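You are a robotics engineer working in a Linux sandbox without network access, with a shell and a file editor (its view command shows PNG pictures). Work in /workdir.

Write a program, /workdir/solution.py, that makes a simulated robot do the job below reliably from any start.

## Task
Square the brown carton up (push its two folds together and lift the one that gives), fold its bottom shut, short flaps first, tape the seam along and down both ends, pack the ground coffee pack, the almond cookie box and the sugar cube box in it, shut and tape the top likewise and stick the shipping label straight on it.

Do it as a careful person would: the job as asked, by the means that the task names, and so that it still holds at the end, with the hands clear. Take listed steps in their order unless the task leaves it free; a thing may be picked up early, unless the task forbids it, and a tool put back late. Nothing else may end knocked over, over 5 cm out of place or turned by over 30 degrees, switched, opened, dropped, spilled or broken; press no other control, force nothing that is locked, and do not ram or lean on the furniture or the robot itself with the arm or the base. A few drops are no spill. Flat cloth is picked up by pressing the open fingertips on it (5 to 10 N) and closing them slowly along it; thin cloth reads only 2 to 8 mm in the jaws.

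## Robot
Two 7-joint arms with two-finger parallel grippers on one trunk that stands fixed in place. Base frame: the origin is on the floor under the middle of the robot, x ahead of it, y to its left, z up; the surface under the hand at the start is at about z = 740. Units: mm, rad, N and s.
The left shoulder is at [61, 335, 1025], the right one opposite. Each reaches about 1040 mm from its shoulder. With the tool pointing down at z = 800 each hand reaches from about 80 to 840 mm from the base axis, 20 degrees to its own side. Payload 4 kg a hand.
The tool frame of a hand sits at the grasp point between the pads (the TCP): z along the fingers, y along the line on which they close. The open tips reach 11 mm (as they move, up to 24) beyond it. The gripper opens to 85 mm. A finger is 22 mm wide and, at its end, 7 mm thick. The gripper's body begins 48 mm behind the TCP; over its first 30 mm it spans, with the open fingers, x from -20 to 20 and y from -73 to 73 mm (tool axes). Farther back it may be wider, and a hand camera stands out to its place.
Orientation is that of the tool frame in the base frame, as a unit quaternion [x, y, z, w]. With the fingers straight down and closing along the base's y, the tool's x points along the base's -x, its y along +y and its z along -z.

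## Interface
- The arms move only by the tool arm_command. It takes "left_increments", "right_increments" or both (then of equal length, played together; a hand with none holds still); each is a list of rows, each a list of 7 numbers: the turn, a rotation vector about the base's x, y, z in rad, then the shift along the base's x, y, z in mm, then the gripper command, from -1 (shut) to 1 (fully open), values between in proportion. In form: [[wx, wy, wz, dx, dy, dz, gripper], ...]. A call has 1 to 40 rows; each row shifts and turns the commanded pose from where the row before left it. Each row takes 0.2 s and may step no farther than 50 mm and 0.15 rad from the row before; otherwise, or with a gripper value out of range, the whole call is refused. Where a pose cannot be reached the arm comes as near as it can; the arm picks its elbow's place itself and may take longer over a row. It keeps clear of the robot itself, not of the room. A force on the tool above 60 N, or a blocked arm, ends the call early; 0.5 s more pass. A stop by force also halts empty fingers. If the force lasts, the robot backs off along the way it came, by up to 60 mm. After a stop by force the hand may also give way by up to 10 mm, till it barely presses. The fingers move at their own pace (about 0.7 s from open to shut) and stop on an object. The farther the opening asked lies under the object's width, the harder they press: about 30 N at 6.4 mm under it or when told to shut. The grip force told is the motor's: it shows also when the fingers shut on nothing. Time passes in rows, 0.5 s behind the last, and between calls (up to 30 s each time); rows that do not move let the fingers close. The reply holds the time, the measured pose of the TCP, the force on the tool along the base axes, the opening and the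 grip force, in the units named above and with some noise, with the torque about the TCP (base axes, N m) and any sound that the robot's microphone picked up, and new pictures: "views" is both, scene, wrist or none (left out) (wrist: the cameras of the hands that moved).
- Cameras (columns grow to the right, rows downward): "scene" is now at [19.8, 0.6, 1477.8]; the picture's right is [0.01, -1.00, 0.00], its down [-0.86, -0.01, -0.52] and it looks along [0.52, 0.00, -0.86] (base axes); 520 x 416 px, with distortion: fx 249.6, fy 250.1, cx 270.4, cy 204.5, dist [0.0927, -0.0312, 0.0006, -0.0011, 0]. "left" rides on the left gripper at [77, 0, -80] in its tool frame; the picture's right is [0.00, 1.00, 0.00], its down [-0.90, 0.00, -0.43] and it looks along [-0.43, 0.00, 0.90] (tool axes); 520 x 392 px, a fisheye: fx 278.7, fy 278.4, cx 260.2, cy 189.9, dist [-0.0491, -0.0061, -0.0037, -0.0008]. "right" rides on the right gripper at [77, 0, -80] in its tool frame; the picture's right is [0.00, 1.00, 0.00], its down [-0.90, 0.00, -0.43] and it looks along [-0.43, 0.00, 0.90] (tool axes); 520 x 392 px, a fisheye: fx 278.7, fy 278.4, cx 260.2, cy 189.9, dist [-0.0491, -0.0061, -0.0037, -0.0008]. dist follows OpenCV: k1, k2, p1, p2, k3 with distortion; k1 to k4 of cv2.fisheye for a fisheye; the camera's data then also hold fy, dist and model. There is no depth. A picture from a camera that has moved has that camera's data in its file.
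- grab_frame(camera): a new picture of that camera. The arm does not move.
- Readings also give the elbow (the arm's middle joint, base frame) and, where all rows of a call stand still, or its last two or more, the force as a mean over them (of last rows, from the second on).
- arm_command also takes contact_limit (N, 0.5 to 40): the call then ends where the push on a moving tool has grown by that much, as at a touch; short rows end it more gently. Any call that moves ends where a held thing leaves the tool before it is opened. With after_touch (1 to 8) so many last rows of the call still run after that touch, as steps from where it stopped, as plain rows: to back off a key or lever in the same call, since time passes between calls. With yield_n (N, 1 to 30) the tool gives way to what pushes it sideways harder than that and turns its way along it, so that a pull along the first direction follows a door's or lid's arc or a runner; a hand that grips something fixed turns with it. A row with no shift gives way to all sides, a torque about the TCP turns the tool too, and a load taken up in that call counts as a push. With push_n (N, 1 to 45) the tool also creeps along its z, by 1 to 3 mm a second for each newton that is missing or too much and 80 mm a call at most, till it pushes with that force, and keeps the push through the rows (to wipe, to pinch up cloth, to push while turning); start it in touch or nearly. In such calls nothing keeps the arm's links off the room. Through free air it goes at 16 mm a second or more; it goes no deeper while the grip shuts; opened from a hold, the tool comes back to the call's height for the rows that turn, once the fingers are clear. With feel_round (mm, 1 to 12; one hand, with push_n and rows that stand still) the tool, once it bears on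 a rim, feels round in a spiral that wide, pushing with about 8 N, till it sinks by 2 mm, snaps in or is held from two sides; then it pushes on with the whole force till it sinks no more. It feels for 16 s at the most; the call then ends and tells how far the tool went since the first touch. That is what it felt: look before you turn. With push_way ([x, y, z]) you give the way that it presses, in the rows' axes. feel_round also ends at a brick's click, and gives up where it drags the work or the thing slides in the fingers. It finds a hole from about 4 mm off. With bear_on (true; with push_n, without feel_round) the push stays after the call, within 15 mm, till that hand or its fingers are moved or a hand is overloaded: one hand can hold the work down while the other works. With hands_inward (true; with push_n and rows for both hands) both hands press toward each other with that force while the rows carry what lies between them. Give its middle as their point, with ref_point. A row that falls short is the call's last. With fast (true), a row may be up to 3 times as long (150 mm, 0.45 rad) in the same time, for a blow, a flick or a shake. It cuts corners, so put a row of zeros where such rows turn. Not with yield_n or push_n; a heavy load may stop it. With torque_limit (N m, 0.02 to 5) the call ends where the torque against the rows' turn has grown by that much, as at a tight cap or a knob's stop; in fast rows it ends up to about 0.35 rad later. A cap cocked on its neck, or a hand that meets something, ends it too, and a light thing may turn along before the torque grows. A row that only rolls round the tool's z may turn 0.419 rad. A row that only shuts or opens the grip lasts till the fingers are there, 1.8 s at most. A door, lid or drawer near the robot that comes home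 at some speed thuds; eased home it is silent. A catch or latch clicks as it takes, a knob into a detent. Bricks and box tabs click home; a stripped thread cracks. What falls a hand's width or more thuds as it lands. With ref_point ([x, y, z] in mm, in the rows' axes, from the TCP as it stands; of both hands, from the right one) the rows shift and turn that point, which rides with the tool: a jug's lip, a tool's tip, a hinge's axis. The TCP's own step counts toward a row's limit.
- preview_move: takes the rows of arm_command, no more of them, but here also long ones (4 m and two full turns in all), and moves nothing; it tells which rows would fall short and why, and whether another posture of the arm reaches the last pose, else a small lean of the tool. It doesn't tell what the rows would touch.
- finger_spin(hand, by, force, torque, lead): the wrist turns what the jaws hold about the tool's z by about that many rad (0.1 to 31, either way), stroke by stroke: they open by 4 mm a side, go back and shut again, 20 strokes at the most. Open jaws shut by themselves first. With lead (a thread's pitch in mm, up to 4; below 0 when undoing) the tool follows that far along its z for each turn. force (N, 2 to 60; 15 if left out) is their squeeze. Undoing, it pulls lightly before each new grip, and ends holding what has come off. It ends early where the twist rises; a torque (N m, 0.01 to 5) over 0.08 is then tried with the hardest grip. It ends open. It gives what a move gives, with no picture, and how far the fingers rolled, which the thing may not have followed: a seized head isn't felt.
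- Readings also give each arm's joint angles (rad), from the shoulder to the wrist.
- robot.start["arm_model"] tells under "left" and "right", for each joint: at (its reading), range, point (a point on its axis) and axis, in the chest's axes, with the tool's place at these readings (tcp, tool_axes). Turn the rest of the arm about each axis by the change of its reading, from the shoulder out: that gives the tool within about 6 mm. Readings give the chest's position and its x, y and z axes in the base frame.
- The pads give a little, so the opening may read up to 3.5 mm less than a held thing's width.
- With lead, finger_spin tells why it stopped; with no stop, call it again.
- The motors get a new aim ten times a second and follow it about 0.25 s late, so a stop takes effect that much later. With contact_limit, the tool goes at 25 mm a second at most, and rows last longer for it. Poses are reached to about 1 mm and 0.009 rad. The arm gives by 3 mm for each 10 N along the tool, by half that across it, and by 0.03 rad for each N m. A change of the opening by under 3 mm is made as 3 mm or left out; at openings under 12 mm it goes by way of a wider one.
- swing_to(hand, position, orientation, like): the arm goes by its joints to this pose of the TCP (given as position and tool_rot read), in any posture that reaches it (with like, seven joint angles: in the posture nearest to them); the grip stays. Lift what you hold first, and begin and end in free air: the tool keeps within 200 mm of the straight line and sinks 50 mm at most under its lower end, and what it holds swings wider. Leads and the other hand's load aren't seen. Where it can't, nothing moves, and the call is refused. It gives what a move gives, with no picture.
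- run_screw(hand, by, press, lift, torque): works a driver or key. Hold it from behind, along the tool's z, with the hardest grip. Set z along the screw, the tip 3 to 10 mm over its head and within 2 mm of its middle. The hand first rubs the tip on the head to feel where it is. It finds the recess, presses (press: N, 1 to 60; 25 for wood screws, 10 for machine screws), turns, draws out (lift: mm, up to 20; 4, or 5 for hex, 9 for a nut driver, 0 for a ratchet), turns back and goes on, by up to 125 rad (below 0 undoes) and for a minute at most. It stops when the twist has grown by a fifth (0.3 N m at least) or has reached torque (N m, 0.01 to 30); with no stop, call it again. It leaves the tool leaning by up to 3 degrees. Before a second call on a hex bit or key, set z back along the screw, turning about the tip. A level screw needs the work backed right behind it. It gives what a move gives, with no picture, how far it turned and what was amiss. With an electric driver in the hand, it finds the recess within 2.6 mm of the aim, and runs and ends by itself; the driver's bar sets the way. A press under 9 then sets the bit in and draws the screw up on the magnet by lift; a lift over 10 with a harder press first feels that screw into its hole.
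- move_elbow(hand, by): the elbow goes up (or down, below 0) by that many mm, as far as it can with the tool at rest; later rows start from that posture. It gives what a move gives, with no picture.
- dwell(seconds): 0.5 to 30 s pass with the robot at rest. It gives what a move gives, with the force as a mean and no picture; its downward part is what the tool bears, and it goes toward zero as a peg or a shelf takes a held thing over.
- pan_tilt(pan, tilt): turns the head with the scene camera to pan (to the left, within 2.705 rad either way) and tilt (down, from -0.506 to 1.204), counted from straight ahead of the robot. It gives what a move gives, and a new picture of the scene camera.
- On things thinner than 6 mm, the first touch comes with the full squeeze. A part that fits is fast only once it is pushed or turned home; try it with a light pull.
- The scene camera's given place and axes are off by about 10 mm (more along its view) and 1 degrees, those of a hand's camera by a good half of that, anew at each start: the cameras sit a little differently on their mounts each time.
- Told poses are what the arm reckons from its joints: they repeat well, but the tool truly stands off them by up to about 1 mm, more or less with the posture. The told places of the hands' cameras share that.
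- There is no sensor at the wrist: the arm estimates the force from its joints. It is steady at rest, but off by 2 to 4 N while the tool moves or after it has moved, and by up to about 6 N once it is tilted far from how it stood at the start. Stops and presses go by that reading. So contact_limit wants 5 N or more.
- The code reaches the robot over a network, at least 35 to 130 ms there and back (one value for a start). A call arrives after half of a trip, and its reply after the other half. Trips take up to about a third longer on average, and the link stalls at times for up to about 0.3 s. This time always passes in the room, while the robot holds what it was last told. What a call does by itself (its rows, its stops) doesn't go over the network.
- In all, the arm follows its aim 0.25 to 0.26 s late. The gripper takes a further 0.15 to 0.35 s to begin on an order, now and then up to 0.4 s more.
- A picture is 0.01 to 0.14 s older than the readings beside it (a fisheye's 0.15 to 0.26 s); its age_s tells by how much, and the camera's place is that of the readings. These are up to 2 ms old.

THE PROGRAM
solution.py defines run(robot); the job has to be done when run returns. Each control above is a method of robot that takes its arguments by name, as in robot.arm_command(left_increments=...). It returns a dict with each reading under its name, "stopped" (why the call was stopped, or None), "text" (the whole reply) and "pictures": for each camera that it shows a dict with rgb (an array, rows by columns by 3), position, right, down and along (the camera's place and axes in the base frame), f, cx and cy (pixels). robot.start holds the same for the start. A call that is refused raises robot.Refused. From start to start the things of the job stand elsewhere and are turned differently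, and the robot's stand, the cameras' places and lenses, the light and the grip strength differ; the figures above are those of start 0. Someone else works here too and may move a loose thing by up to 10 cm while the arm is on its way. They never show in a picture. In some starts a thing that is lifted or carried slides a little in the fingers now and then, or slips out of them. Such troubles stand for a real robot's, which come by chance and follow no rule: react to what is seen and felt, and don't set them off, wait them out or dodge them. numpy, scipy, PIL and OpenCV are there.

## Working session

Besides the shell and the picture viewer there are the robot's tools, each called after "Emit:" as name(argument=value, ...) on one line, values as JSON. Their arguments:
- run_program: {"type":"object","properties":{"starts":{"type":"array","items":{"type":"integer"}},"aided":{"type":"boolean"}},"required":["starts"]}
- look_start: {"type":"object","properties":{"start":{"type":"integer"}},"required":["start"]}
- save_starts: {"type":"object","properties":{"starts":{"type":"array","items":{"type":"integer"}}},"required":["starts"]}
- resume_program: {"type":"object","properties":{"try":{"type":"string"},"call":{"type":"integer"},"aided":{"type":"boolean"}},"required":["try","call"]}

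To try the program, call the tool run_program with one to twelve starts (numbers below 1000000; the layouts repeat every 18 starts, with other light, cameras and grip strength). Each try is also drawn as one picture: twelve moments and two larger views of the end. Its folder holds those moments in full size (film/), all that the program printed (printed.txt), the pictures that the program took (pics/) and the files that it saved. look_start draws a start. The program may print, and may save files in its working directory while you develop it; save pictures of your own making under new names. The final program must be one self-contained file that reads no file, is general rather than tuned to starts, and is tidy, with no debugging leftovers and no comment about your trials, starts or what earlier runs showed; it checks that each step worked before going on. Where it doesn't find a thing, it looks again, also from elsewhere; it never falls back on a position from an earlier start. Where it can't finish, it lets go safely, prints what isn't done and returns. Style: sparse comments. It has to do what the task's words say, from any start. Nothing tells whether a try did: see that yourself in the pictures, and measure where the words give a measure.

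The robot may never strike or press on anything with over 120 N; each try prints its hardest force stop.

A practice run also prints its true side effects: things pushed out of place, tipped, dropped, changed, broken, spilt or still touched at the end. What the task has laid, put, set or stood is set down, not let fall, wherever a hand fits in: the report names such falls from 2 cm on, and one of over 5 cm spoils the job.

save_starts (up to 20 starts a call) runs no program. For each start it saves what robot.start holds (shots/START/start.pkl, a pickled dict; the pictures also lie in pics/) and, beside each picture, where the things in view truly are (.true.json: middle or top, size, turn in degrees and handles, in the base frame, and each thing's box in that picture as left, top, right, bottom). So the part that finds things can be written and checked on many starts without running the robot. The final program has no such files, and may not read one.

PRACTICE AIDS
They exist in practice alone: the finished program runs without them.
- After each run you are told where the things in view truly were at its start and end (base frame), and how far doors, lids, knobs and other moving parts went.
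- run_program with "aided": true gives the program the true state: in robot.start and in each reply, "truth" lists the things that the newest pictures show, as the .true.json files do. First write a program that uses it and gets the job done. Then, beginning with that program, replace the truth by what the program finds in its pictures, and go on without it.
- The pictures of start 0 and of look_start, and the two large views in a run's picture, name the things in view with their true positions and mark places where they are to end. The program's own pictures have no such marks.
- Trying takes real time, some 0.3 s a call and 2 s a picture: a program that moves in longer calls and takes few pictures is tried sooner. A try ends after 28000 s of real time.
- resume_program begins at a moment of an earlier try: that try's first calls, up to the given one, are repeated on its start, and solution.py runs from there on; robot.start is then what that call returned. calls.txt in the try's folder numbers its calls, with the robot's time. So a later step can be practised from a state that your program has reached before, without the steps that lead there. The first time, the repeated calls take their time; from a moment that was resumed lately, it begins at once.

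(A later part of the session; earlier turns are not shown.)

```bash
cd /workdir; awk '/^== 9 /{p=1} p' runs/044_start221/log.txt | cut -c1-170 | grep -B14 -A1 FAILED; echo; awk '/^== 4 /{p=1} p' runs/044_start223/log.txt | grep -v "^        q" | cut -c1-170 | head -64
```

```text
        q -0.07,1.17,-1.22,1.68,1.32,0.46,-0.18 e444,365,1194 g2 | -1.85,1.32,-1.58,2.54,0.13,0.56,-0.61 e-65,-717,1134 g34
   SHORT right hand : row 3 (row 3: joint 4 at its end (1 is at the shoulder); short by 5.0 mm and 0.0 rad)
   roller -106.7 -1.5 112.2 lean -57.8  aim -114.0 98.0  F [-4.5 -0.4 11.3]
#307 bear:1779 t=622 |l 512,-134,859 F0,4,21 w86 |r 276,-246,978 F-1,0,11 w24
        q -0.07,1.17,-1.22,1.68,1.32,0.46,-0.18 e444,365,1194 g2 | -1.84,1.36,-1.59,2.53,0.21,0.56,-0.69 e-60,-722,1119 g34
   SHORT right hand : row 3 (row 3: joint 4 at its end (1 is at the shoulder); short by 5.0 mm and 0.017 rad)
   roller -105.3 -1.6 105.9 lean -57.5  aim -111.0 98.0  F [-1.1  0.4 11. ]
#308 bear:1779 t=623 |l 512,-134,859 F0,4,21 w86 |r 277,-245,976 F-2,0,12 w25
        q -0.07,1.17,-1.22,1.68,1.32,0.46,-0.18 e444,365,1194 g2 | -1.83,1.35,-1.58,2.54,0.21,0.54,-0.69 e-56,-723,1123 g34
   SHORT right hand : row 2 (row 2: joint 4 at its end (1 is at the shoulder); short by 4.0 mm and 0.017 rad)
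   roller -105.7 -0.5 102.1 lean -56.8  aim -108.0 98.0  F [-2.2  0.7 12.5]
#309 tail:1791 t=624 |l 512,-134,859 F0,4,20 w86 |r 279,-246,963 F-2,1,13 w28
        q -0.07,1.17,-1.22,1.68,1.32,0.46,-0.18 e444,365,1194 g2 | -1.81,1.42,-1.58,2.54,0.36,0.55,-0.82 e-51,-731,1092 g32
   SHORT right hand : row 4 (row 4: joint 4 at its end (1 is at the shoulder); short by 5.0 mm and 0.0 rad)
FAILED a pose is out of reach | run:2041 <lambda>:2031 tape:1833 tape_near_end:1812 tail:1791 lay:1771 roll:1764 go:508 play:503
   T failed c=508,-131,792 yaw=11.0 tilt=90 bt=90 bw=92 ft=90 lt=90 lw=88 rt=90 rw=88

== 4 taping the bottom  call 107 t=222 box 492 -215 15.9
#108 fetch_gun:1732 t=225 |l 449,-226,922 F-1,0,20 w88 |r 376,-560,881 F2,0,1 w55
   found tape gun 419 -548 -5.5 q 0.85 ERR 1.3 0.0 0.5
#110 fetch_gun:1735 t=227 |l 449,-226,922 F-1,0,19 w88 |r 375,-562,819 F0,-1,2 w55
#111 fetch_gun:1736 t=229 |l 449,-226,922 F-1,0,20 w88 |r 375,-561,769 F0,3,0 w55
#112 fetch_gun:1736 t=232 |l 449,-226,922 F-1,0,20 w88 |r 375,-561,770 F1,3,1 w22
#113 fetch_gun:1737 t=234 |l 449,-226,928 F1,1,7 w87 |r 375,-562,884 F2,1,2 w0 STOP row 4 (right hand): the held thing left the tool; the commanded pose is now the measur
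#114 fetch_gun:1737 t=236 |l 449,-227,928 F1,1,8 w87 |r 375,-561,1040 F0,1,1 w0
   gun droop 6.1 q 0.04 [-81.  -10.4 -34.8] 
#117 fetch_gun:1744 t=239 |l 449,-227,928 F1,1,7 w87 |r 374,-561,1040 F0,2,1 w56
#118 fetch_gun:1732 t=241 |l 449,-227,928 F0,0,7 w87 |r 375,-560,880 F2,2,-1 w56
   found tape gun 418 -548 -5.5 q 0.84 ERR 0.9 -0.3 0.5
#120 fetch_gun:1735 t=242 |l 449,-227,928 F-0,1,8 w87 |r 373,-561,819 F1,1,2 w56
#121 fetch_gun:1736 t=245 |l 449,-227,928 F-0,0,7 w87 |r 374,-562,769 F2,0,3 w56
#122 fetch_gun:1736 t=247 |l 449,-227,928 F-0,0,7 w87 |r 373,-562,770 F2,-0,3 w22
#123 fetch_gun:1737 t=250 |l 449,-227,928 F-0,0,8 w87 |r 372,-562,1039 F1,1,-3 w22
   gun droop 28.2 q 0.92 [-51.9 -17.3   7.9] TRUE 28.0 [-51.4 -17.1   6.9]
#125 tape_far_end:1800 t=254 |l 449,-227,928 F-0,0,7 w87 |r 602,-296,1175 F3,1,-5 w22
#126 tape_far_end:1801 t=256 |l 449,-227,928 F-0,0,7 w87 |r 613,-189,1065 F1,1,-4 w22
   roller 132.9 -1.5 129.4 lean -12.3  aim 132.0 130.0  F [ 1.4  0.8 -4.3]
   gun droop 29.9 q 0.91 [-54.4 -17.3   7.7] TRUE 30.4 [-53.1 -17.4   7.5]
#128 bear:1779 t=259 |l 449,-227,928 F-0,0,7 w87 |r 601,-193,1068 F4,2,-6 w22
   roller 122.2 -1.8 129.8 lean -13.0  aim 118.0 130.0  F [ 4.9  0.8 -6. ]
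#129 bear:1779 t=260 |l 449,-227,928 F-0,0,7 w87 |r 599,-193,1067 F5,2,-5 w22
   roller 121.4 -1.5 129.6 lean -13.1  aim 116.5 130.0  F [ 5.7  0.2 -5.5]
#130 bear:1779 t=261 |l 449,-227,928 F-1,0,7 w87 |r 598,-193,1068 F6,2,-6 w22
   roller 120.8 -2.1 130.2 lean -13.3  aim 115.0 130.0  F [ 6.1 -0.1 -6. ]
#131 bear:1779 t=262 |l 449,-227,928 F-1,0,7 w87 |r 597,-194,1068 F6,2,-6 w22 heard=rip
   roller 119.8 -2.2 130.1 lean -13.4  aim 113.5 130.0  F [ 6.1  0.4 -6.2]
#132 tail:1791 t=265 |l 449,-227,928 F-1,1,8 w87 |r 595,-194,1112 F3,2,-4 w22 heard=rip
   roller 116.8 -2.1 174.5 lean -13.1  aim 112.0 172.9  F [ 3.5  1.1 -4.3]
#133 tape_far_end:1806 t=268 |l 445,-229,929 F-4,1,9 w88 |r 572,-201,1121 F10,4,-6 w23
   roller 92.7 -1.9 183.6 lean -14.7  aim 80.0 182.0  F [10.9  0.7 -5.9]
#134 tape_far_end:1807 t=269 |l 445,-229,929 F-5,1,9 w88 |r 570,-201,1121 F10,4,-6 w23
   roller 90.2 -1.5 184.0 lean -14.7  aim 78.0 182.0  F [11.   0.9 -5.5]
#135 tape:1824 t=270 |l 445,-229,929 F-4,1,9 w87 |r 569,-201,1119 F10,4,-5 w23
   roller 89.6 -1.0 182.0 lean -14.9  aim 76.0 179.5  F [10.5  1.4 -4.8]
#136 tape:1827 t=271 |l 442,-209,955 F-0,-0,1 w85 |r 565,-202,1117 F2,-0,-5 w22 STOP row 3 (left hand): the held thing left the tool; the commanded pose is now the measur
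#137 tape:1827 t=274 |l 479,-148,946 F2,4,2 w85 |r 565,-202,1117 F2,1,-5 w22
#138 tape:1828 t=275 |l 480,-152,928 F2,2,24 w86 |r 564,-202,1118 F2,1,-5 w22
   T side c=447,-145,861 yaw=-166.0 tilt=90 bb=52 bw=90 fb=90 ft=0 lb=90 lt=0 lw=90 rb=90 rw=90
   gun droop 29.4 q 0.94 [-55.3 -17.6   7.7] TRUE 30.1 [-54.3 -17.7   6.6]
#141 tape:1831 t=284 |l 480,-152,928 F2,2,24 w86 |r 268,-286,1057 F1,2,-1 w22 heard=snap
#142 tape:1831 t=286 |l 480,-152,928 F2,2,24 w86 |r 269,-286,1057 F1,2,-1 w22
   roller -94.1 2.1 182.5 lean -56.8  aim -96.0 179.5  F [ 1.4  1.8 -0.8]
FAILED no tape comes off the roll | run:2041 <lambda>:2029 tape:1832
   T failed c=447,-146,861 yaw=-166.0 tilt=90 bb=37 bw=90 fb=90 ft=0 lb=90 lt=0 lw=90 rb=90 rw=90
   T failed c=447,-146,861 yaw=-166.0 tilt=90 bb=37 bw=90 fb=90 ft=0 lb=90 lt=0 lw=90 rb=90 rw=90
   T failed c=447,-146,861 yaw=-166.0 tilt=90 bb=37 bt=3 bw=90 fb=90 ft=0 lb=90 lw=90 rb=90 rw=90
#146 let_go:2022 t=287 |l 479,-148,1090 F0,2,2 w85 |r 269,-286,1057 F1,3,0 w22
#147 let_go:2022 t=288 |l 479,-148,1090 F1,2,2 w85 |r 269,-286,1090 F2,1,-5 w22
#148 return_gun:1755 t=291 |l 479,-148,1090 F1,2,2 w85 |r 371,-562,1027 F-2,0,2 w22
#149 return_gun:1756 t=292 |l 479,-148,1090 F0,2,0 w85 |r 383,-556,941 F2,-2,6 w22 STOP row 3 (right hand): the force on the tool passed its limit at 64 N (the readings a
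   T end c=435,-566,858 yaw=-57.0 tilt=89 bb=41 bw=90 fb=83 ft=-22 lb=89 lt=-0 lw=90 rb=89 rw=90
```

```bash
cd /workdir; wc -l src/*.py; cat src/00_base.py src/05_dbg.py src/10_arm.py src/20_bot.py
```

```text
   141 src/00_base.py
   197 src/05_dbg.py
    85 src/10_arm.py
   159 src/20_bot.py
    65 src/30_shapes.py
   145 src/40_cam.py
   135 src/42_looks.py
   120 src/44_eyes.py
    58 src/45_truth.py
   195 src/50_paths.py
   162 src/60_plan.py
   623 src/70_job.py
  2085 total
"""Sets up a flat carton, tapes its bottom, packs three goods, tapes its top and labels it. Units: mm, degrees, N."""
import contextlib
import copy
import itertools
import math
import re

import cv2
import numpy as np
from scipy.optimize import least_squares, minimize
from scipy.spatial import ConvexHull
from scipy.spatial.transform import Rotation as Rot

X, Y, Z = np.eye(3)
HANDS = ("left", "right")
SIDE, OTHER = {"left": 1, "right": -1}, {"left": "right", "right": "left"}
SHOULDER = {h: np.array([61.0, 335 * s, 1025]) for h, s in SIDE.items()}
TABLE = 740.0
SAFE = 1030.0


class Trouble(Exception):
    """A step didn't work."""


class Slipped(Trouble):
    """The held thing left the hand."""


class Short(Trouble):
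    """The arm fell short of a pose."""


def vec(*a):
    return np.array(a, float)


def norm(v):
    return float(np.linalg.norm(v))


def unit(v):
    return np.asarray(v, float) / norm(v)


def cosd(a):
    return math.cos(math.radians(a))


def sind(a):
    return math.sin(math.radians(a))


def wrap(a, period=360):
    return (a + period / 2) % period - period / 2


def rot(axis, deg):
    return Rot.from_rotvec(unit(axis) * math.radians(deg)).as_matrix()


def turn_between(a, b):
    return Rot.from_matrix(b @ a.T).as_rotvec()


class Place:
    """A pose on the table."""

    def __init__(self, x, y, yaw):
        c, s = cosd(yaw), sind(yaw)
        self.yaw, self.c, self.R = wrap(yaw), vec(x, y, TABLE), np.array([[c, -s, 0], [s, c, 0], [0, 0, 1]])
        self.e1, self.e2 = self.R[:, 0], self.R[:, 1]

    def at(self, a, b, z=0):
        return self.c + self.R @ (a, b, z)

    def put(self, points):
        return self.c + np.asarray(points, float) @ self.R.T

    def local(self, points):
        return (np.asarray(points, float) - self.c) @ self.R

    def moved(self, a, b, turn=0):
        return Place(*self.at(a, b)[:2], self.yaw + turn)

    def toward(self, other, k):
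        return Place(*(self.c + (other.c - self.c) * k)[:2], self.yaw + wrap(other.yaw - self.yaw) * k)


def tool(z, x):
    """Tool axes with the fingers along z and the camera's side towards x."""
    z = unit(z)
    x = unit(np.asarray(x, float) - z * np.dot(x, z))
    return np.column_stack([x, np.cross(z, x), z])


def tip(opening):
    """How far the fingertips reach beyond the TCP."""
    return math.sqrt(57.5**2 - (opening / 2 - 5.5)**2) - 33


def tips_at(R, point, opening, edge=0):
    """The pose (place, axes, opening) that has the fingertips' middle, or their edge along the tool's x, at point."""
    return np.asarray(point, float) - R @ (edge, 0, tip(opening)), R, opening


def touching(R, point, n, opening):
    """The pose in which the fingertips, pushing along n, just touch the plane through point."""
    return tips_at(R, point - n * (11 * abs(R[:, 0] @ n) + (opening / 2 + 7) * abs(R[:, 1] @ n)), opening)


def within_reach(h, point, R):
    """The axes R of a hand that points down, leaned towards its shoulder as far as it must to reach point."""
    way = (point - SHOULDER[h]) * (1, 1, 0)
    most = math.sqrt(680**2 - (point[2] - 755)**2)
    return rot(np.cross(way, Z), np.clip((norm(way) - most) / 4.5, 0, 40)) @ R


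def reaching(h, pose):
    return pose[0], within_reach(h, pose[0], pose[1]), pose[2]


def shifted(pose, d):
    return (pose[0] + d, *pose[1:])


def wrist(h, pose):
    """The wrist's place, seen from the shoulder."""
    return pose[0] - pose[1][:, 2] * 310 - SHOULDER[h]


def raised(h, pose, z):
    """The pose lifted to that height, and drawn towards the shoulder if the arm is too short for it."""
    if pose[0][2] >= z:
        return pose
    pose = shifted(pose, Z * (z - pose[0][2]))
    way, up = wrist(h, pose) * (1, 1, 0), wrist(h, pose)[2]
    return shifted(pose, -unit(way) * max(0, norm(way) - math.sqrt(720**2 - up**2)))


FORWARD = tool(-Z, X)

import json, pickle, base64, sys, os, time, traceback
LOG, SEEN = open("log.txt", "w"), open("seen.jsonl", "w")
MOCK = [float(os.environ["MOCK_DROOP"])] if "MOCK_DROOP" in os.environ else None
RESUME, UNTIL, PEEK = None, 99, True
INSPECT = False
KNOWN, START = None, [-1]
np.set_printoptions(precision=2, suppress=True)


def dbg(*a):
    print(*a, file=LOG, flush=True)


class Counter:
    def __init__(self, robot):
        self.robot, self.start, self.Refused, self.calls = robot, robot.start, robot.Refused, 0

    def __getattr__(self, name):
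        def call(**k):
            self.calls += 1
            COUNT[0] = self.calls
            return getattr(self.robot, name)(**k)
        return call


COUNT, JOB = [0], [None]


def dbg_robot(robot):
    pic = robot.start["pictures"]["scene"]
    START[0] = KNOWN["F"].get("%.2f%.2f" % (pic["cx"], pic["f"]), -1)
    return Counter(robot)


def dbg_where():
    f = sys._getframe()
    while f and not (isinstance(f.f_locals.get("self"), Job) and f.f_code.co_name not in ("<lambda>", "park", "overlook", "roll", "lay")):
        f = f.f_back
    return "%s:%d" % (f.f_code.co_name, f.f_lineno) if f else ""


def dbg_call(b):
    r = b.last
    s = "#%d %s t=%.0f" % (COUNT[0], dbg_where(), r["t"])
    for h in HANDS:
        s += " |%s %s F%s w%.0f" % (h[0], ",".join("%.0f" % x for x in b.p[h]), ",".join("%.0f" % x for x in b.force[h]), b.width[h])
    if r.get("heard"):
        s += " heard=%s" % r["heard"]
    if r.get("stopped"):
        s += " STOP " + r["stopped"][11:].replace("the force on the tool changed by as much as was asked; the commanded pose now lies on the row's line, as far along as the tool got", "touch")
    dbg(s)
    dbg("        q", " | ".join(",".join("%.2f" % x for x in b.q[h]) + " e" + ",".join("%.0f" % x for x in r[h + "_elbow"]) + " g%.0f" % r[h + "_grip_force"] for h in HANDS))
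    for line in r["text"].split("\n"):
        if "out of reach" in line:
            dbg("   SHORT", line.replace("out of reach, approached as far as the arm can", "")[:200])


TRUTH = {}


def dbg_tag():
    f, names = sys._getframe(1), []
    while f:
        if isinstance(f.f_locals.get("self"), (Job, Eyes)) and f.f_code.co_name not in ("grab", "view", "see", "<lambda>", "<listcomp>", "<genexpr>"):
            names.append(f.f_code.co_name + (" " + f.f_locals["name"] if not names and isinstance(f.f_locals.get("name"), str) else ""))
        f = f.f_back
    return "<".join(names[:3])


def dbg_truth(r, tag, cam, bot=None):
    T = {t["name"].replace("brown carton ", ""): t for t in r.get("truth", [])}
    TRUTH.update({n: (COUNT[0], t) for n, t in T.items()})
    if not MOCK:
        job = JOB[0]
        extra = {"opening": bot.width.get(cam), "box": job and job.box and [*job.box.c[:2], job.box.yaw]} if bot else {}
        print(json.dumps({"call": COUNT[0], "tag": tag, "cam": cam, "truth": T, **extra}), file=SEEN, flush=True)
    return T


def dbg_recent(bot, name):
    def recent():
        return {n: t for n, (c, t) in TRUTH.items() if c >= COUNT[0] - 2}
    if name not in recent() and TRUTH and PEEK:
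        dbg_truth(bot.robot.grab_frame(camera="scene"), "peek truth", "scene")
    return recent()


def dbg_found(bot, name, place, q, *more):
    T = true_place(name, {n: t for n, (c, t) in TRUTH.items() if c >= COUNT[0] - 2 or name in ("leaflet", "flat carton")})
    dbg("   found", name, place and "%.0f %.0f %.1f" % (*place.c[:2], place.yaw), "q %.2f" % q, *("%.1f" % m for m in more),
        T and place and "ERR %.1f %.1f %.1f" % (*T.local(place.c)[:2], wrap(place.yaw - T.yaw, 180)) or "")


def dbg_carton(bot, guess, x, q):
    T = dbg_recent(bot, "brown carton")
    box, p = true_box(T, len(x) == 4 and T.get("brown carton", {}).get("tilt", 0) > 45 and T["brown carton"]["tilt"] < 135), Place(*x[:3])
    dbg("   carton q %.2f moved %.1f %.1f %.1f" % (q, *guess.local(p.c)[:2], p.yaw - guess.yaw), np.round(x[3:]), box and "ERR %.1f %.1f %.1f" % (*box.local(p.c)[:2], wrap(p.yaw - box.yaw, 90)) or "")
    if T:
        dbg_line(T, "seen")


def dbg_held(bot, h, name, x, q):
    t = dbg_recent(bot, name).get(name)
    p, R, _ = grasp_pose(Place(0, 0, 0), GOODS[name])
    dbg("   held", name, "q %.2f" % q, np.round(x, 1), "TRUE %s tilt %s" % (np.round(R @ (bot.R[h].T @ (vec(*t["centre"]) - bot.p[h])) + p - Z * (TABLE + GOODS[name][2] / 2), 1), t["tilt"]) if t else "")


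def dbg_gun(bot, gun, q):
    t, s = dbg_recent(bot, "red tape gun").get("red tape gun"), ""
    if t:
        R, p = bot.R["right"], bot.p["right"]
        c, h = R.T @ (vec(*t["centre"]) - p), R.T @ (vec(*t["handles"][0]) - p)
        droop = math.degrees(math.atan2((c - h)[2], (c - h)[0]))
        s = "TRUE %.1f %s" % (droop, np.round(-Gun(droop=droop).R @ c, 1))
    dbg("   gun droop %.1f q %.2f" % (gun.droop, q), np.round(gun.p, 1), s)


def dbg_line(T, tag):
    c = T.get("brown carton")
    s = "   T %s " % tag + ("c=%s yaw=%s tilt=%s " % (",".join("%.0f" % x for x in c["centre"]), c["yaw"], c["tilt"]) if c else "")
    s += " ".join("%s=%.0f" % ("".join(w[0] for w in n.split()[:2]), t["now"]) for n, t in sorted(T.items()) if "now" in t)
    if c and tag.startswith(("stow", "open", "label", "shut")):
        box = true_box(T)
        for n, t in T.items():
            if (n in GOODS or n == "shipping label") and norm(box.local(t["centre"])[:2]) < 130:
                s += " %s@%s,%d,%d" % (n.split()[1], ",".join("%.0f" % x for x in box.local(t["centre"])), wrap(t["yaw"] - box.yaw - 90, 180), t["tilt"])
    dbg(s)


def dbg_peek(b, tag, cam="scene"):
    if PEEK and not MOCK and (TRUTH or tag == "failed"):
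        T = dbg_truth(b.robot.grab_frame(camera=cam), "peek " + tag, cam)
        if T:
            dbg_line(T, tag)


def dbg_roller(b, gun, box, mark):
    A = b.R["right"] @ gun.R.T
    p = box.local(b.p["right"] + A @ (ROLLER - gun.p))
    dbg("   roller %.1f %.1f %.1f lean %.1f  aim %.1f %.1f  F %s" % (*p, math.degrees(math.atan2(-A[:, 0] @ box.e1, -A[2, 0])), mark[0], mark[1], np.round(b.force["right"] @ box.R, 1)))


def dbg_inspect(job, rim):
    if MOCK or not INSPECT:
        return
    b, box = job.bot, job.box
    job.park("right")
    for R, eye in ((tool(-Z + box.e1 * 1.0, box.e1), box.at(-220, 0, rim + 200)), (tool(-Z - box.e1 * 0.1, box.e1), box.at(250, 0, rim + 130))):
        p = eye - R @ (77, 0, -80)
        try:
            b.travel({"right": [(p, R, 85)]}, settle=1)
        except Trouble:
            pass
        dbg_peek(b, "inspect", "right")


def dbg_route(b, routes, paths):
    pass


def dbg_stage(job, k, name):
    JOB[0] = job
    if RESUME:
        state = pickle.loads(base64.b64decode(RESUME))
        if k < state["k"]:
            return True
        if k == state["k"]:
            job.bot.robot.calls = COUNT[0] = state["calls"]
            job.places = {n: Place(*v) for n, v in state["places"].items()}
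            job.box, job.droops = state["box"] and Place(*state["box"]), state["droops"]
            job.depth = ground({n: Place(*v) for n, v in state["first"].items()})
            job.first = state["first"]
            job.bot.aim, job.bot.grip = state["aim"], state["grip"]
            job.eyes.__dict__.update(state["eyes"])
            job.eyes.samples = {h: [0] * 9 for h in HANDS}
    flat = {n: (*p.c[:2], p.yaw) for n, p in job.places.items()}
    if k == 1:
        job.first = flat
    state = dict(k=k, calls=COUNT[0], places=flat, box=job.box and (*job.box.c[:2], job.box.yaw), droops=job.droops, first=getattr(job, "first", None),
                 aim=job.bot.aim, grip=job.bot.grip, eyes={a: v for a, v in job.eyes.__dict__.items() if a in ("error", "cast")})
    with open("stage%d.txt" % k, "w") as f:
        f.write(base64.b64encode(pickle.dumps(state)).decode())
    dbg("== %d %s  call %d t=%.0f" % (k, name, COUNT[0], job.bot.last["t"]), job.box and "box %.0f %.0f %.1f" % (*job.box.c[:2], job.box.yaw) or "")
    return k >= UNTIL


def dbg_end(job):
    if not MOCK:
        dbg_peek(job.bot, "end")


def dbg_fail(job, trouble):
    dbg("FAILED", trouble, "|", " ".join("%s:%d" % (f.name, f.lineno) for f in traceback.extract_tb(trouble.__traceback__)))
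    dbg_peek(job.bot, "failed")
    for h in HANDS:
        dbg_peek(job.bot, "failed", h)


class Arm:
    """Kinematics of one arm, in the base frame."""

    def __init__(self, start, hand):
        m = start["arm_model"][hand]
        axes, chest = np.array(start["chest axes"], float).T, vec(*start["chest position"])
        self.side = SIDE[hand]
        self.at, self.range = vec(*m["at"]), np.array(m["range"])
        self.point = np.array(m["point"]) @ axes.T + chest
        self.axis = np.array([unit(axes @ a) for a in m["axis"]])
        self.tcp = axes @ m["tcp"] + chest
        self.R = Rot.from_matrix(axes @ np.array(m["tool_axes"]).T).as_matrix()
        self.K = np.array([np.cross(np.eye(3), a) for a in self.axis])
        self.KK = self.K @ self.K

    def forward(self, q):
        d = (q - self.at)[:, None, None]
        turns = np.eye(3) + np.sin(d) * self.K + (1 - np.cos(d)) * self.KK
        R, t, points, axes = np.eye(3), np.zeros(3), np.zeros((7, 3)), np.zeros((7, 3))
        for i in range(7):
            points[i], axes[i] = R @ self.point[i] + t, R @ self.axis[i]
            R = R @ turns[i]
            t = points[i] - R @ self.point[i]
        return R @ self.tcp + t, R @ self.R, points, axes

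    def inverse(self, p, R, q, rounds=40, fixed=None):
        q = np.array(q, float)
        for _ in range(rounds):
            tcp, Rq, points, axes = self.forward(q)
            e = np.concatenate([(p - tcp) / 300, cv2.Rodrigues(R @ Rq.T)[0][:, 0]])
            if e @ e < 2e-5:
                return q, True
            arm = (tcp - points) / 300
            J = np.hstack([axes[:, [1, 2, 0]] * arm[:, [2, 0, 1]] - axes[:, [2, 0, 1]] * arm[:, [1, 2, 0]], axes]).T
            if fixed is not None:
                J[:, fixed] = 0
            dq = J.T @ np.linalg.solve(J @ J.T + 1e-3 * np.eye(6), e)
            q = np.clip(q + dq * min(1, 0.4 / max(np.abs(dq).max(), 1e-9)), self.range[:, 0], self.range[:, 1])
        return q, False

    def ease(self, q):
        """How far a posture is from the joints' ends, a straight wrist or shoulder, the table and the other arm."""
        tcp, _, (*_, elbow, _, _, _), _ = self.forward(q)
        room = np.minimum(q - self.range[:, 0], self.range[:, 1] - q) * [1, 1, 1, 3, 1, 2, 1]
        return min(room.min(), 0.25 + 0.6 * abs(q[5]), 0.04 + 0.55 * max(q[1], 0), (elbow[2] - 900) / 250,
                   (self.side * elbow[1] - min(110, self.side * tcp[1] + 140)) / 200)

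    def follow(self, q, poses, floor=-1.0):
        """The least ease along a path that starts in posture q."""
        p, R = self.forward(q)[:2]
        worst = 9.0
        for p1, R1, *_ in poses:
            a = turn_between(R, R1)
            n = int(max(norm(p1 - p) / 90, norm(a) / 0.3)) + 1
            for k in range(1, n + 1):
                q, ok = self.inverse(p + (p1 - p) * k / n, cv2.Rodrigues(a * k / n)[0] @ R, q, 8)
                worst = min(worst, self.ease(q)) if ok else -1.0
                if worst <= floor:
                    return worst
            p, R = p1, R1
        return worst

    def postures(self, p, R):
        """Postures that reach a pose, for several places of the elbow and both ways of the wrist."""
        for q3 in (-0.6, -0.3, -0.9, 0.0, -1.2, 0.3, -1.5):
            for q5, q7 in ((0, 0), (0, 2), (0, -2), (-1.8, 0), (1.8, 0), (-1.8, 2), (-1.8, -2)):
                q, ok = self.inverse(p, R, [-0.1, 0.7, q3, 1.7, q5, 1.1, q7], 25, fixed=2)
                if ok:
                    other = q * [1, 1, 1, 1, 1, -1, 1]
                    other[[4, 6]] -= math.pi * np.sign(q[[4, 6]])
                    yield from (q, other)
                    break

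    def best(self, poses, near=None):
        """The ease and the first posture of the easiest way along a path, with a usual wrist and a posture like near preferred."""
        top, choice = -1.0, None
        for q in self.postures(*poses[0][:2]):
            share = (0.3 if q[5] < 0 else 1) * (1 if near is None else 1 - 0.06 * np.abs(q - near).max())
            ease = min(self.follow(q, poses, top / share if top > 0 else top), 0.5)
            score = ease * share if ease > 0 else ease
            if score > top:
                top, choice = score, q
        return top, choice


def roll_of(h, R):
    """How a hand is rolled: 0 with its camera ahead, 90 with it outward, -180 with it towards the robot."""
    axis = np.cross(R[:, 2], -Z)
    x = R[:, 0] if norm(axis) < 1e-6 else rot(axis, math.degrees(math.atan2(norm(axis), -R[2, 2]))) @ R[:, 0]
    return wrap(SIDE[h] * math.degrees(math.atan2(x[1], x[0])) + 40) - 40


def rolled(h, roll):
    return rot(Z, SIDE[h] * roll) @ FORWARD


class Bot:
    """Moves the hands along paths of poses (place, axes, opening) and keeps the last readings."""

    def __init__(self, robot):
        self.robot = robot
        self.arm = {h: Arm(robot.start, h) for h in HANDS}
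        self.p, self.R, self.q, self.force, self.width, self.aim = {}, {}, {}, {}, {}, {}
        self.heard = ""
        self.read(robot.start)
        self.grip = dict(self.width)

    def read(self, reply, loaded=()):
        """The hands in loaded keep their commanded pose, which a load may bend them away from."""
        self.last = reply
        self.heard += str(reply.get("heard", ""))
        for h in HANDS:
            self.p[h], self.R[h] = vec(*reply[h + "_position"]), Rot.from_quat(reply[h + "_tool_rot"]).as_matrix()
            self.q[h], self.width[h] = vec(*reply[h + "_joint angles"]), reply[h + "_grip_width"]
            self.force[h] = vec(*reply.get(h + "_mean force", reply[h + "_wrist_force"]))
            if h not in loaded:
                self.aim[h] = (self.p[h], self.R[h])

    def pose(self, h):
        return (*self.aim[h], self.grip[h])

    def give(self):
        """How far the thing between the hands holds them apart, beyond what was commanded."""
        return norm(self.p["left"] - self.p["right"]) - norm(self.aim["left"][0] - self.aim["right"][0])

    def rows(self, paths, step, turn):
        """The pose of each row, the hands passing their paths' poses at the same time."""
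        out = {h: [self.pose(h)] for h in paths}
        for k in range(max(map(len, paths.values()))):
            legs = {}
            for h, path in paths.items():
                (p, R, _), (p1, R1, opening) = out[h][-1], path[min(k, len(path) - 1)]
                legs[h] = (p, R, p1 - p, turn_between(R, R1), opening)
            n = math.ceil(max(max(norm(d) / step, norm(a) / turn, 0.5) for _, _, d, a, _ in legs.values()))
            for h, (p, R, d, a, opening) in legs.items():
                out[h] += [(p + d * i / n, cv2.Rodrigues(a * i / n)[0] @ R, opening) for i in range(1, n + 1)]
        return {h: v[1:] for h, v in out.items()}

    def play(self, paths, step=49.0, turn=0.149, settle=0, touch=None, carrying=False, strict=True):
        """Plays the paths together. With touch (N), tells whether they ended early on a touch."""
        todo = {h: v + v[-1:] * settle for h, v in self.rows(paths, step, turn).items()}
        while any(todo.values()):
            args = {"contact_limit": touch} if touch else {}
            for h, v in todo.items():
                args[h + "_increments"] = [[*map(float, turn_between(a[1], b[1])), *map(float, b[0] - a[0]), float(np.clip(b[2] / 42.5 - 1, -1, 1))]
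                                           for a, b in zip([self.aim[h]] + v, v[:40])]
            reply = self.robot.arm_command(**args)
            stop, short = reply["stopped"] or "", "out of reach" in reply["text"]
            row = re.search(r"row (\d+)", stop)
            n = min(int(row[1]) if row else 40, len(v))
            for h, v in todo.items():
                self.aim[h], self.grip[h] = v[n - 1][:2], v[n - 1][2]
            self.read(reply, () if stop else [h for h in HANDS if not (short and h in todo)])
            dbg_call(self)
            if "left the tool" in stop:
                if carrying is True or carrying and carrying + " hand" in stop:
                    raise Slipped("the held thing slipped out")
            elif "changed by" in stop:
                return True
            elif stop:
                raise Trouble("a hand ran into something")
            elif short and strict and any(norm(self.p[h] - v[n - 1][0]) > 12 or norm(turn_between(self.R[h], v[n - 1][1])) > 0.12 for h, v in todo.items()):
                raise Short("a pose is out of reach")
            todo = self.rows({h: v[n - 1:] for h, v in todo.items()}, 49.9, 0.1499) if stop or short and n < len(v) else {h: v[n:] for h, v in todo.items()}
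        return False

    def go(self, h, *poses, **how):
        return self.play({h: poses}, **how)

    def both(self, path, **how):
        return self.play({h: path(h) for h in HANDS}, **how)

    def shift(self, h, d, **how):
        return self.go(h, shifted(self.pose(h), d), **how)

    def jaws(self, h, opening, settle=4):
        self.go(h, (*self.aim[h], opening), settle=settle)
        return self.width[h]

    def route(self, h, path, height, wide):
        """A way through the free air to a path, nearer to the shoulder or farther from it if need be, and the ease of both."""
        up, over = raised(h, self.pose(h), height), raised(h, path[0], height)
        a, b = roll_of(h, up[1]), roll_of(h, over[1])
        half = cv2.Rodrigues(turn_between(up[1], over[1]) / 2)[0] @ up[1] if abs(a - b) < 100 else rolled(h, (a + b) / 2)
        mid = (up[0] + over[0]) / 2 + Y * SIDE[h] * wide * (abs(a - b) > 60)
        ways = []
        for pull in (0, 80, -80, 160, -160):
            way = [up, (mid + unit((SHOULDER[h] - mid) * (1, 1, 0)) * pull, half, over[2]), over]
            ways.append((self.arm[h].follow(self.q[h], way + list(path)), way))
            if ways[-1][0] >= 0.15:
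                break
        return max(ways, key=lambda w: w[0])

    def swing(self, h, pose, q):
        """Goes to a pose by the joints, by way of a place near the shoulder if the straight way is refused; tells whether it got there."""
        def to(p, R, like):
            try:
                self.read(self.robot.swing_to(hand=h, position=p.tolist(), orientation=Rot.from_matrix(R).as_quat().tolist(), like=like.tolist()), [OTHER[h]])
                dbg_call(self)
                return True
            except self.robot.Refused as why:
                dbg("   REFUSED", str(why)[:200])
                return False
        there = self.arm[h].inverse(*pose[:2], q, 80)[0]
        if to(*pose[:2], there):
            return True
        near = vec(430, SIDE[h] * max(330, SIDE[h] * self.p[OTHER[h]][1] + 280), SAFE + 70)
        ways = [(np.abs(way - there).max(), R, way) for R in (FORWARD, rolled(h, -60)) for way in self.arm[h].postures(near, R)]
        return to(near, *min(ways, key=lambda w: w[0])[1:]) and to(*pose[:2], there)

    def travel(self, paths, height=SAFE, again=False, **how):
        """Brings each hand through the free air to the first pose of its path, in a posture that suits the whole path."""
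        routes, swings, high = {}, {}, max(SAFE, height) + 60
        for h, path in paths.items():
            now, routes[h] = self.route(h, path, height, 60 * (len(paths) > 1))
            now *= 0.3 if self.q[h][5] < 0 < now and not how.get("carrying") else 1
            if now < (0.06 if how.get("carrying") else 0.15) or again:
                up, _, over = routes[h]
                ease, q = self.arm[h].best([over, *path], self.q[h])
                dbg("   posture", h, "%.2f -> %.2f" % (now, ease), q)
                if ease > (-1 if again else now + 0.03):
                    if again or self.arm[h].follow(self.q[h], routes[h]) < 0.05 or q[5] * self.q[h][5] < 0:
                        routes[h], over = [raised(h, up, high)], raised(h, over, high)
                    swings[h] = (over, q)
        try:
            if swings:
                self.play({h: routes[h][:1] for h in paths}, **{**how, "strict": False})
                for h in sorted(paths, key=lambda h: -norm(paths[h][0][0] - self.p[OTHER[h]])):
                    if routes[h][1:]:
                        self.go(h, *routes[h][1:], **how)
                    if h in swings and not self.swing(h, *swings[h]):
                        self.go(h, *self.route(h, paths[h], height, 0)[1], **how)
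            self.play({h: ([] if swings else routes[h]) + [paths[h][0]] for h in paths}, **how)
        except Short:
            dbg("   SHORT in travel")
            if again:
                raise
            self.travel(paths, height, True, **how)
        self.aim.update({h: (self.p[h], self.R[h]) for h in paths})

    def wait(self, seconds):
        self.read(self.robot.dwell(seconds=seconds), HANDS)
```

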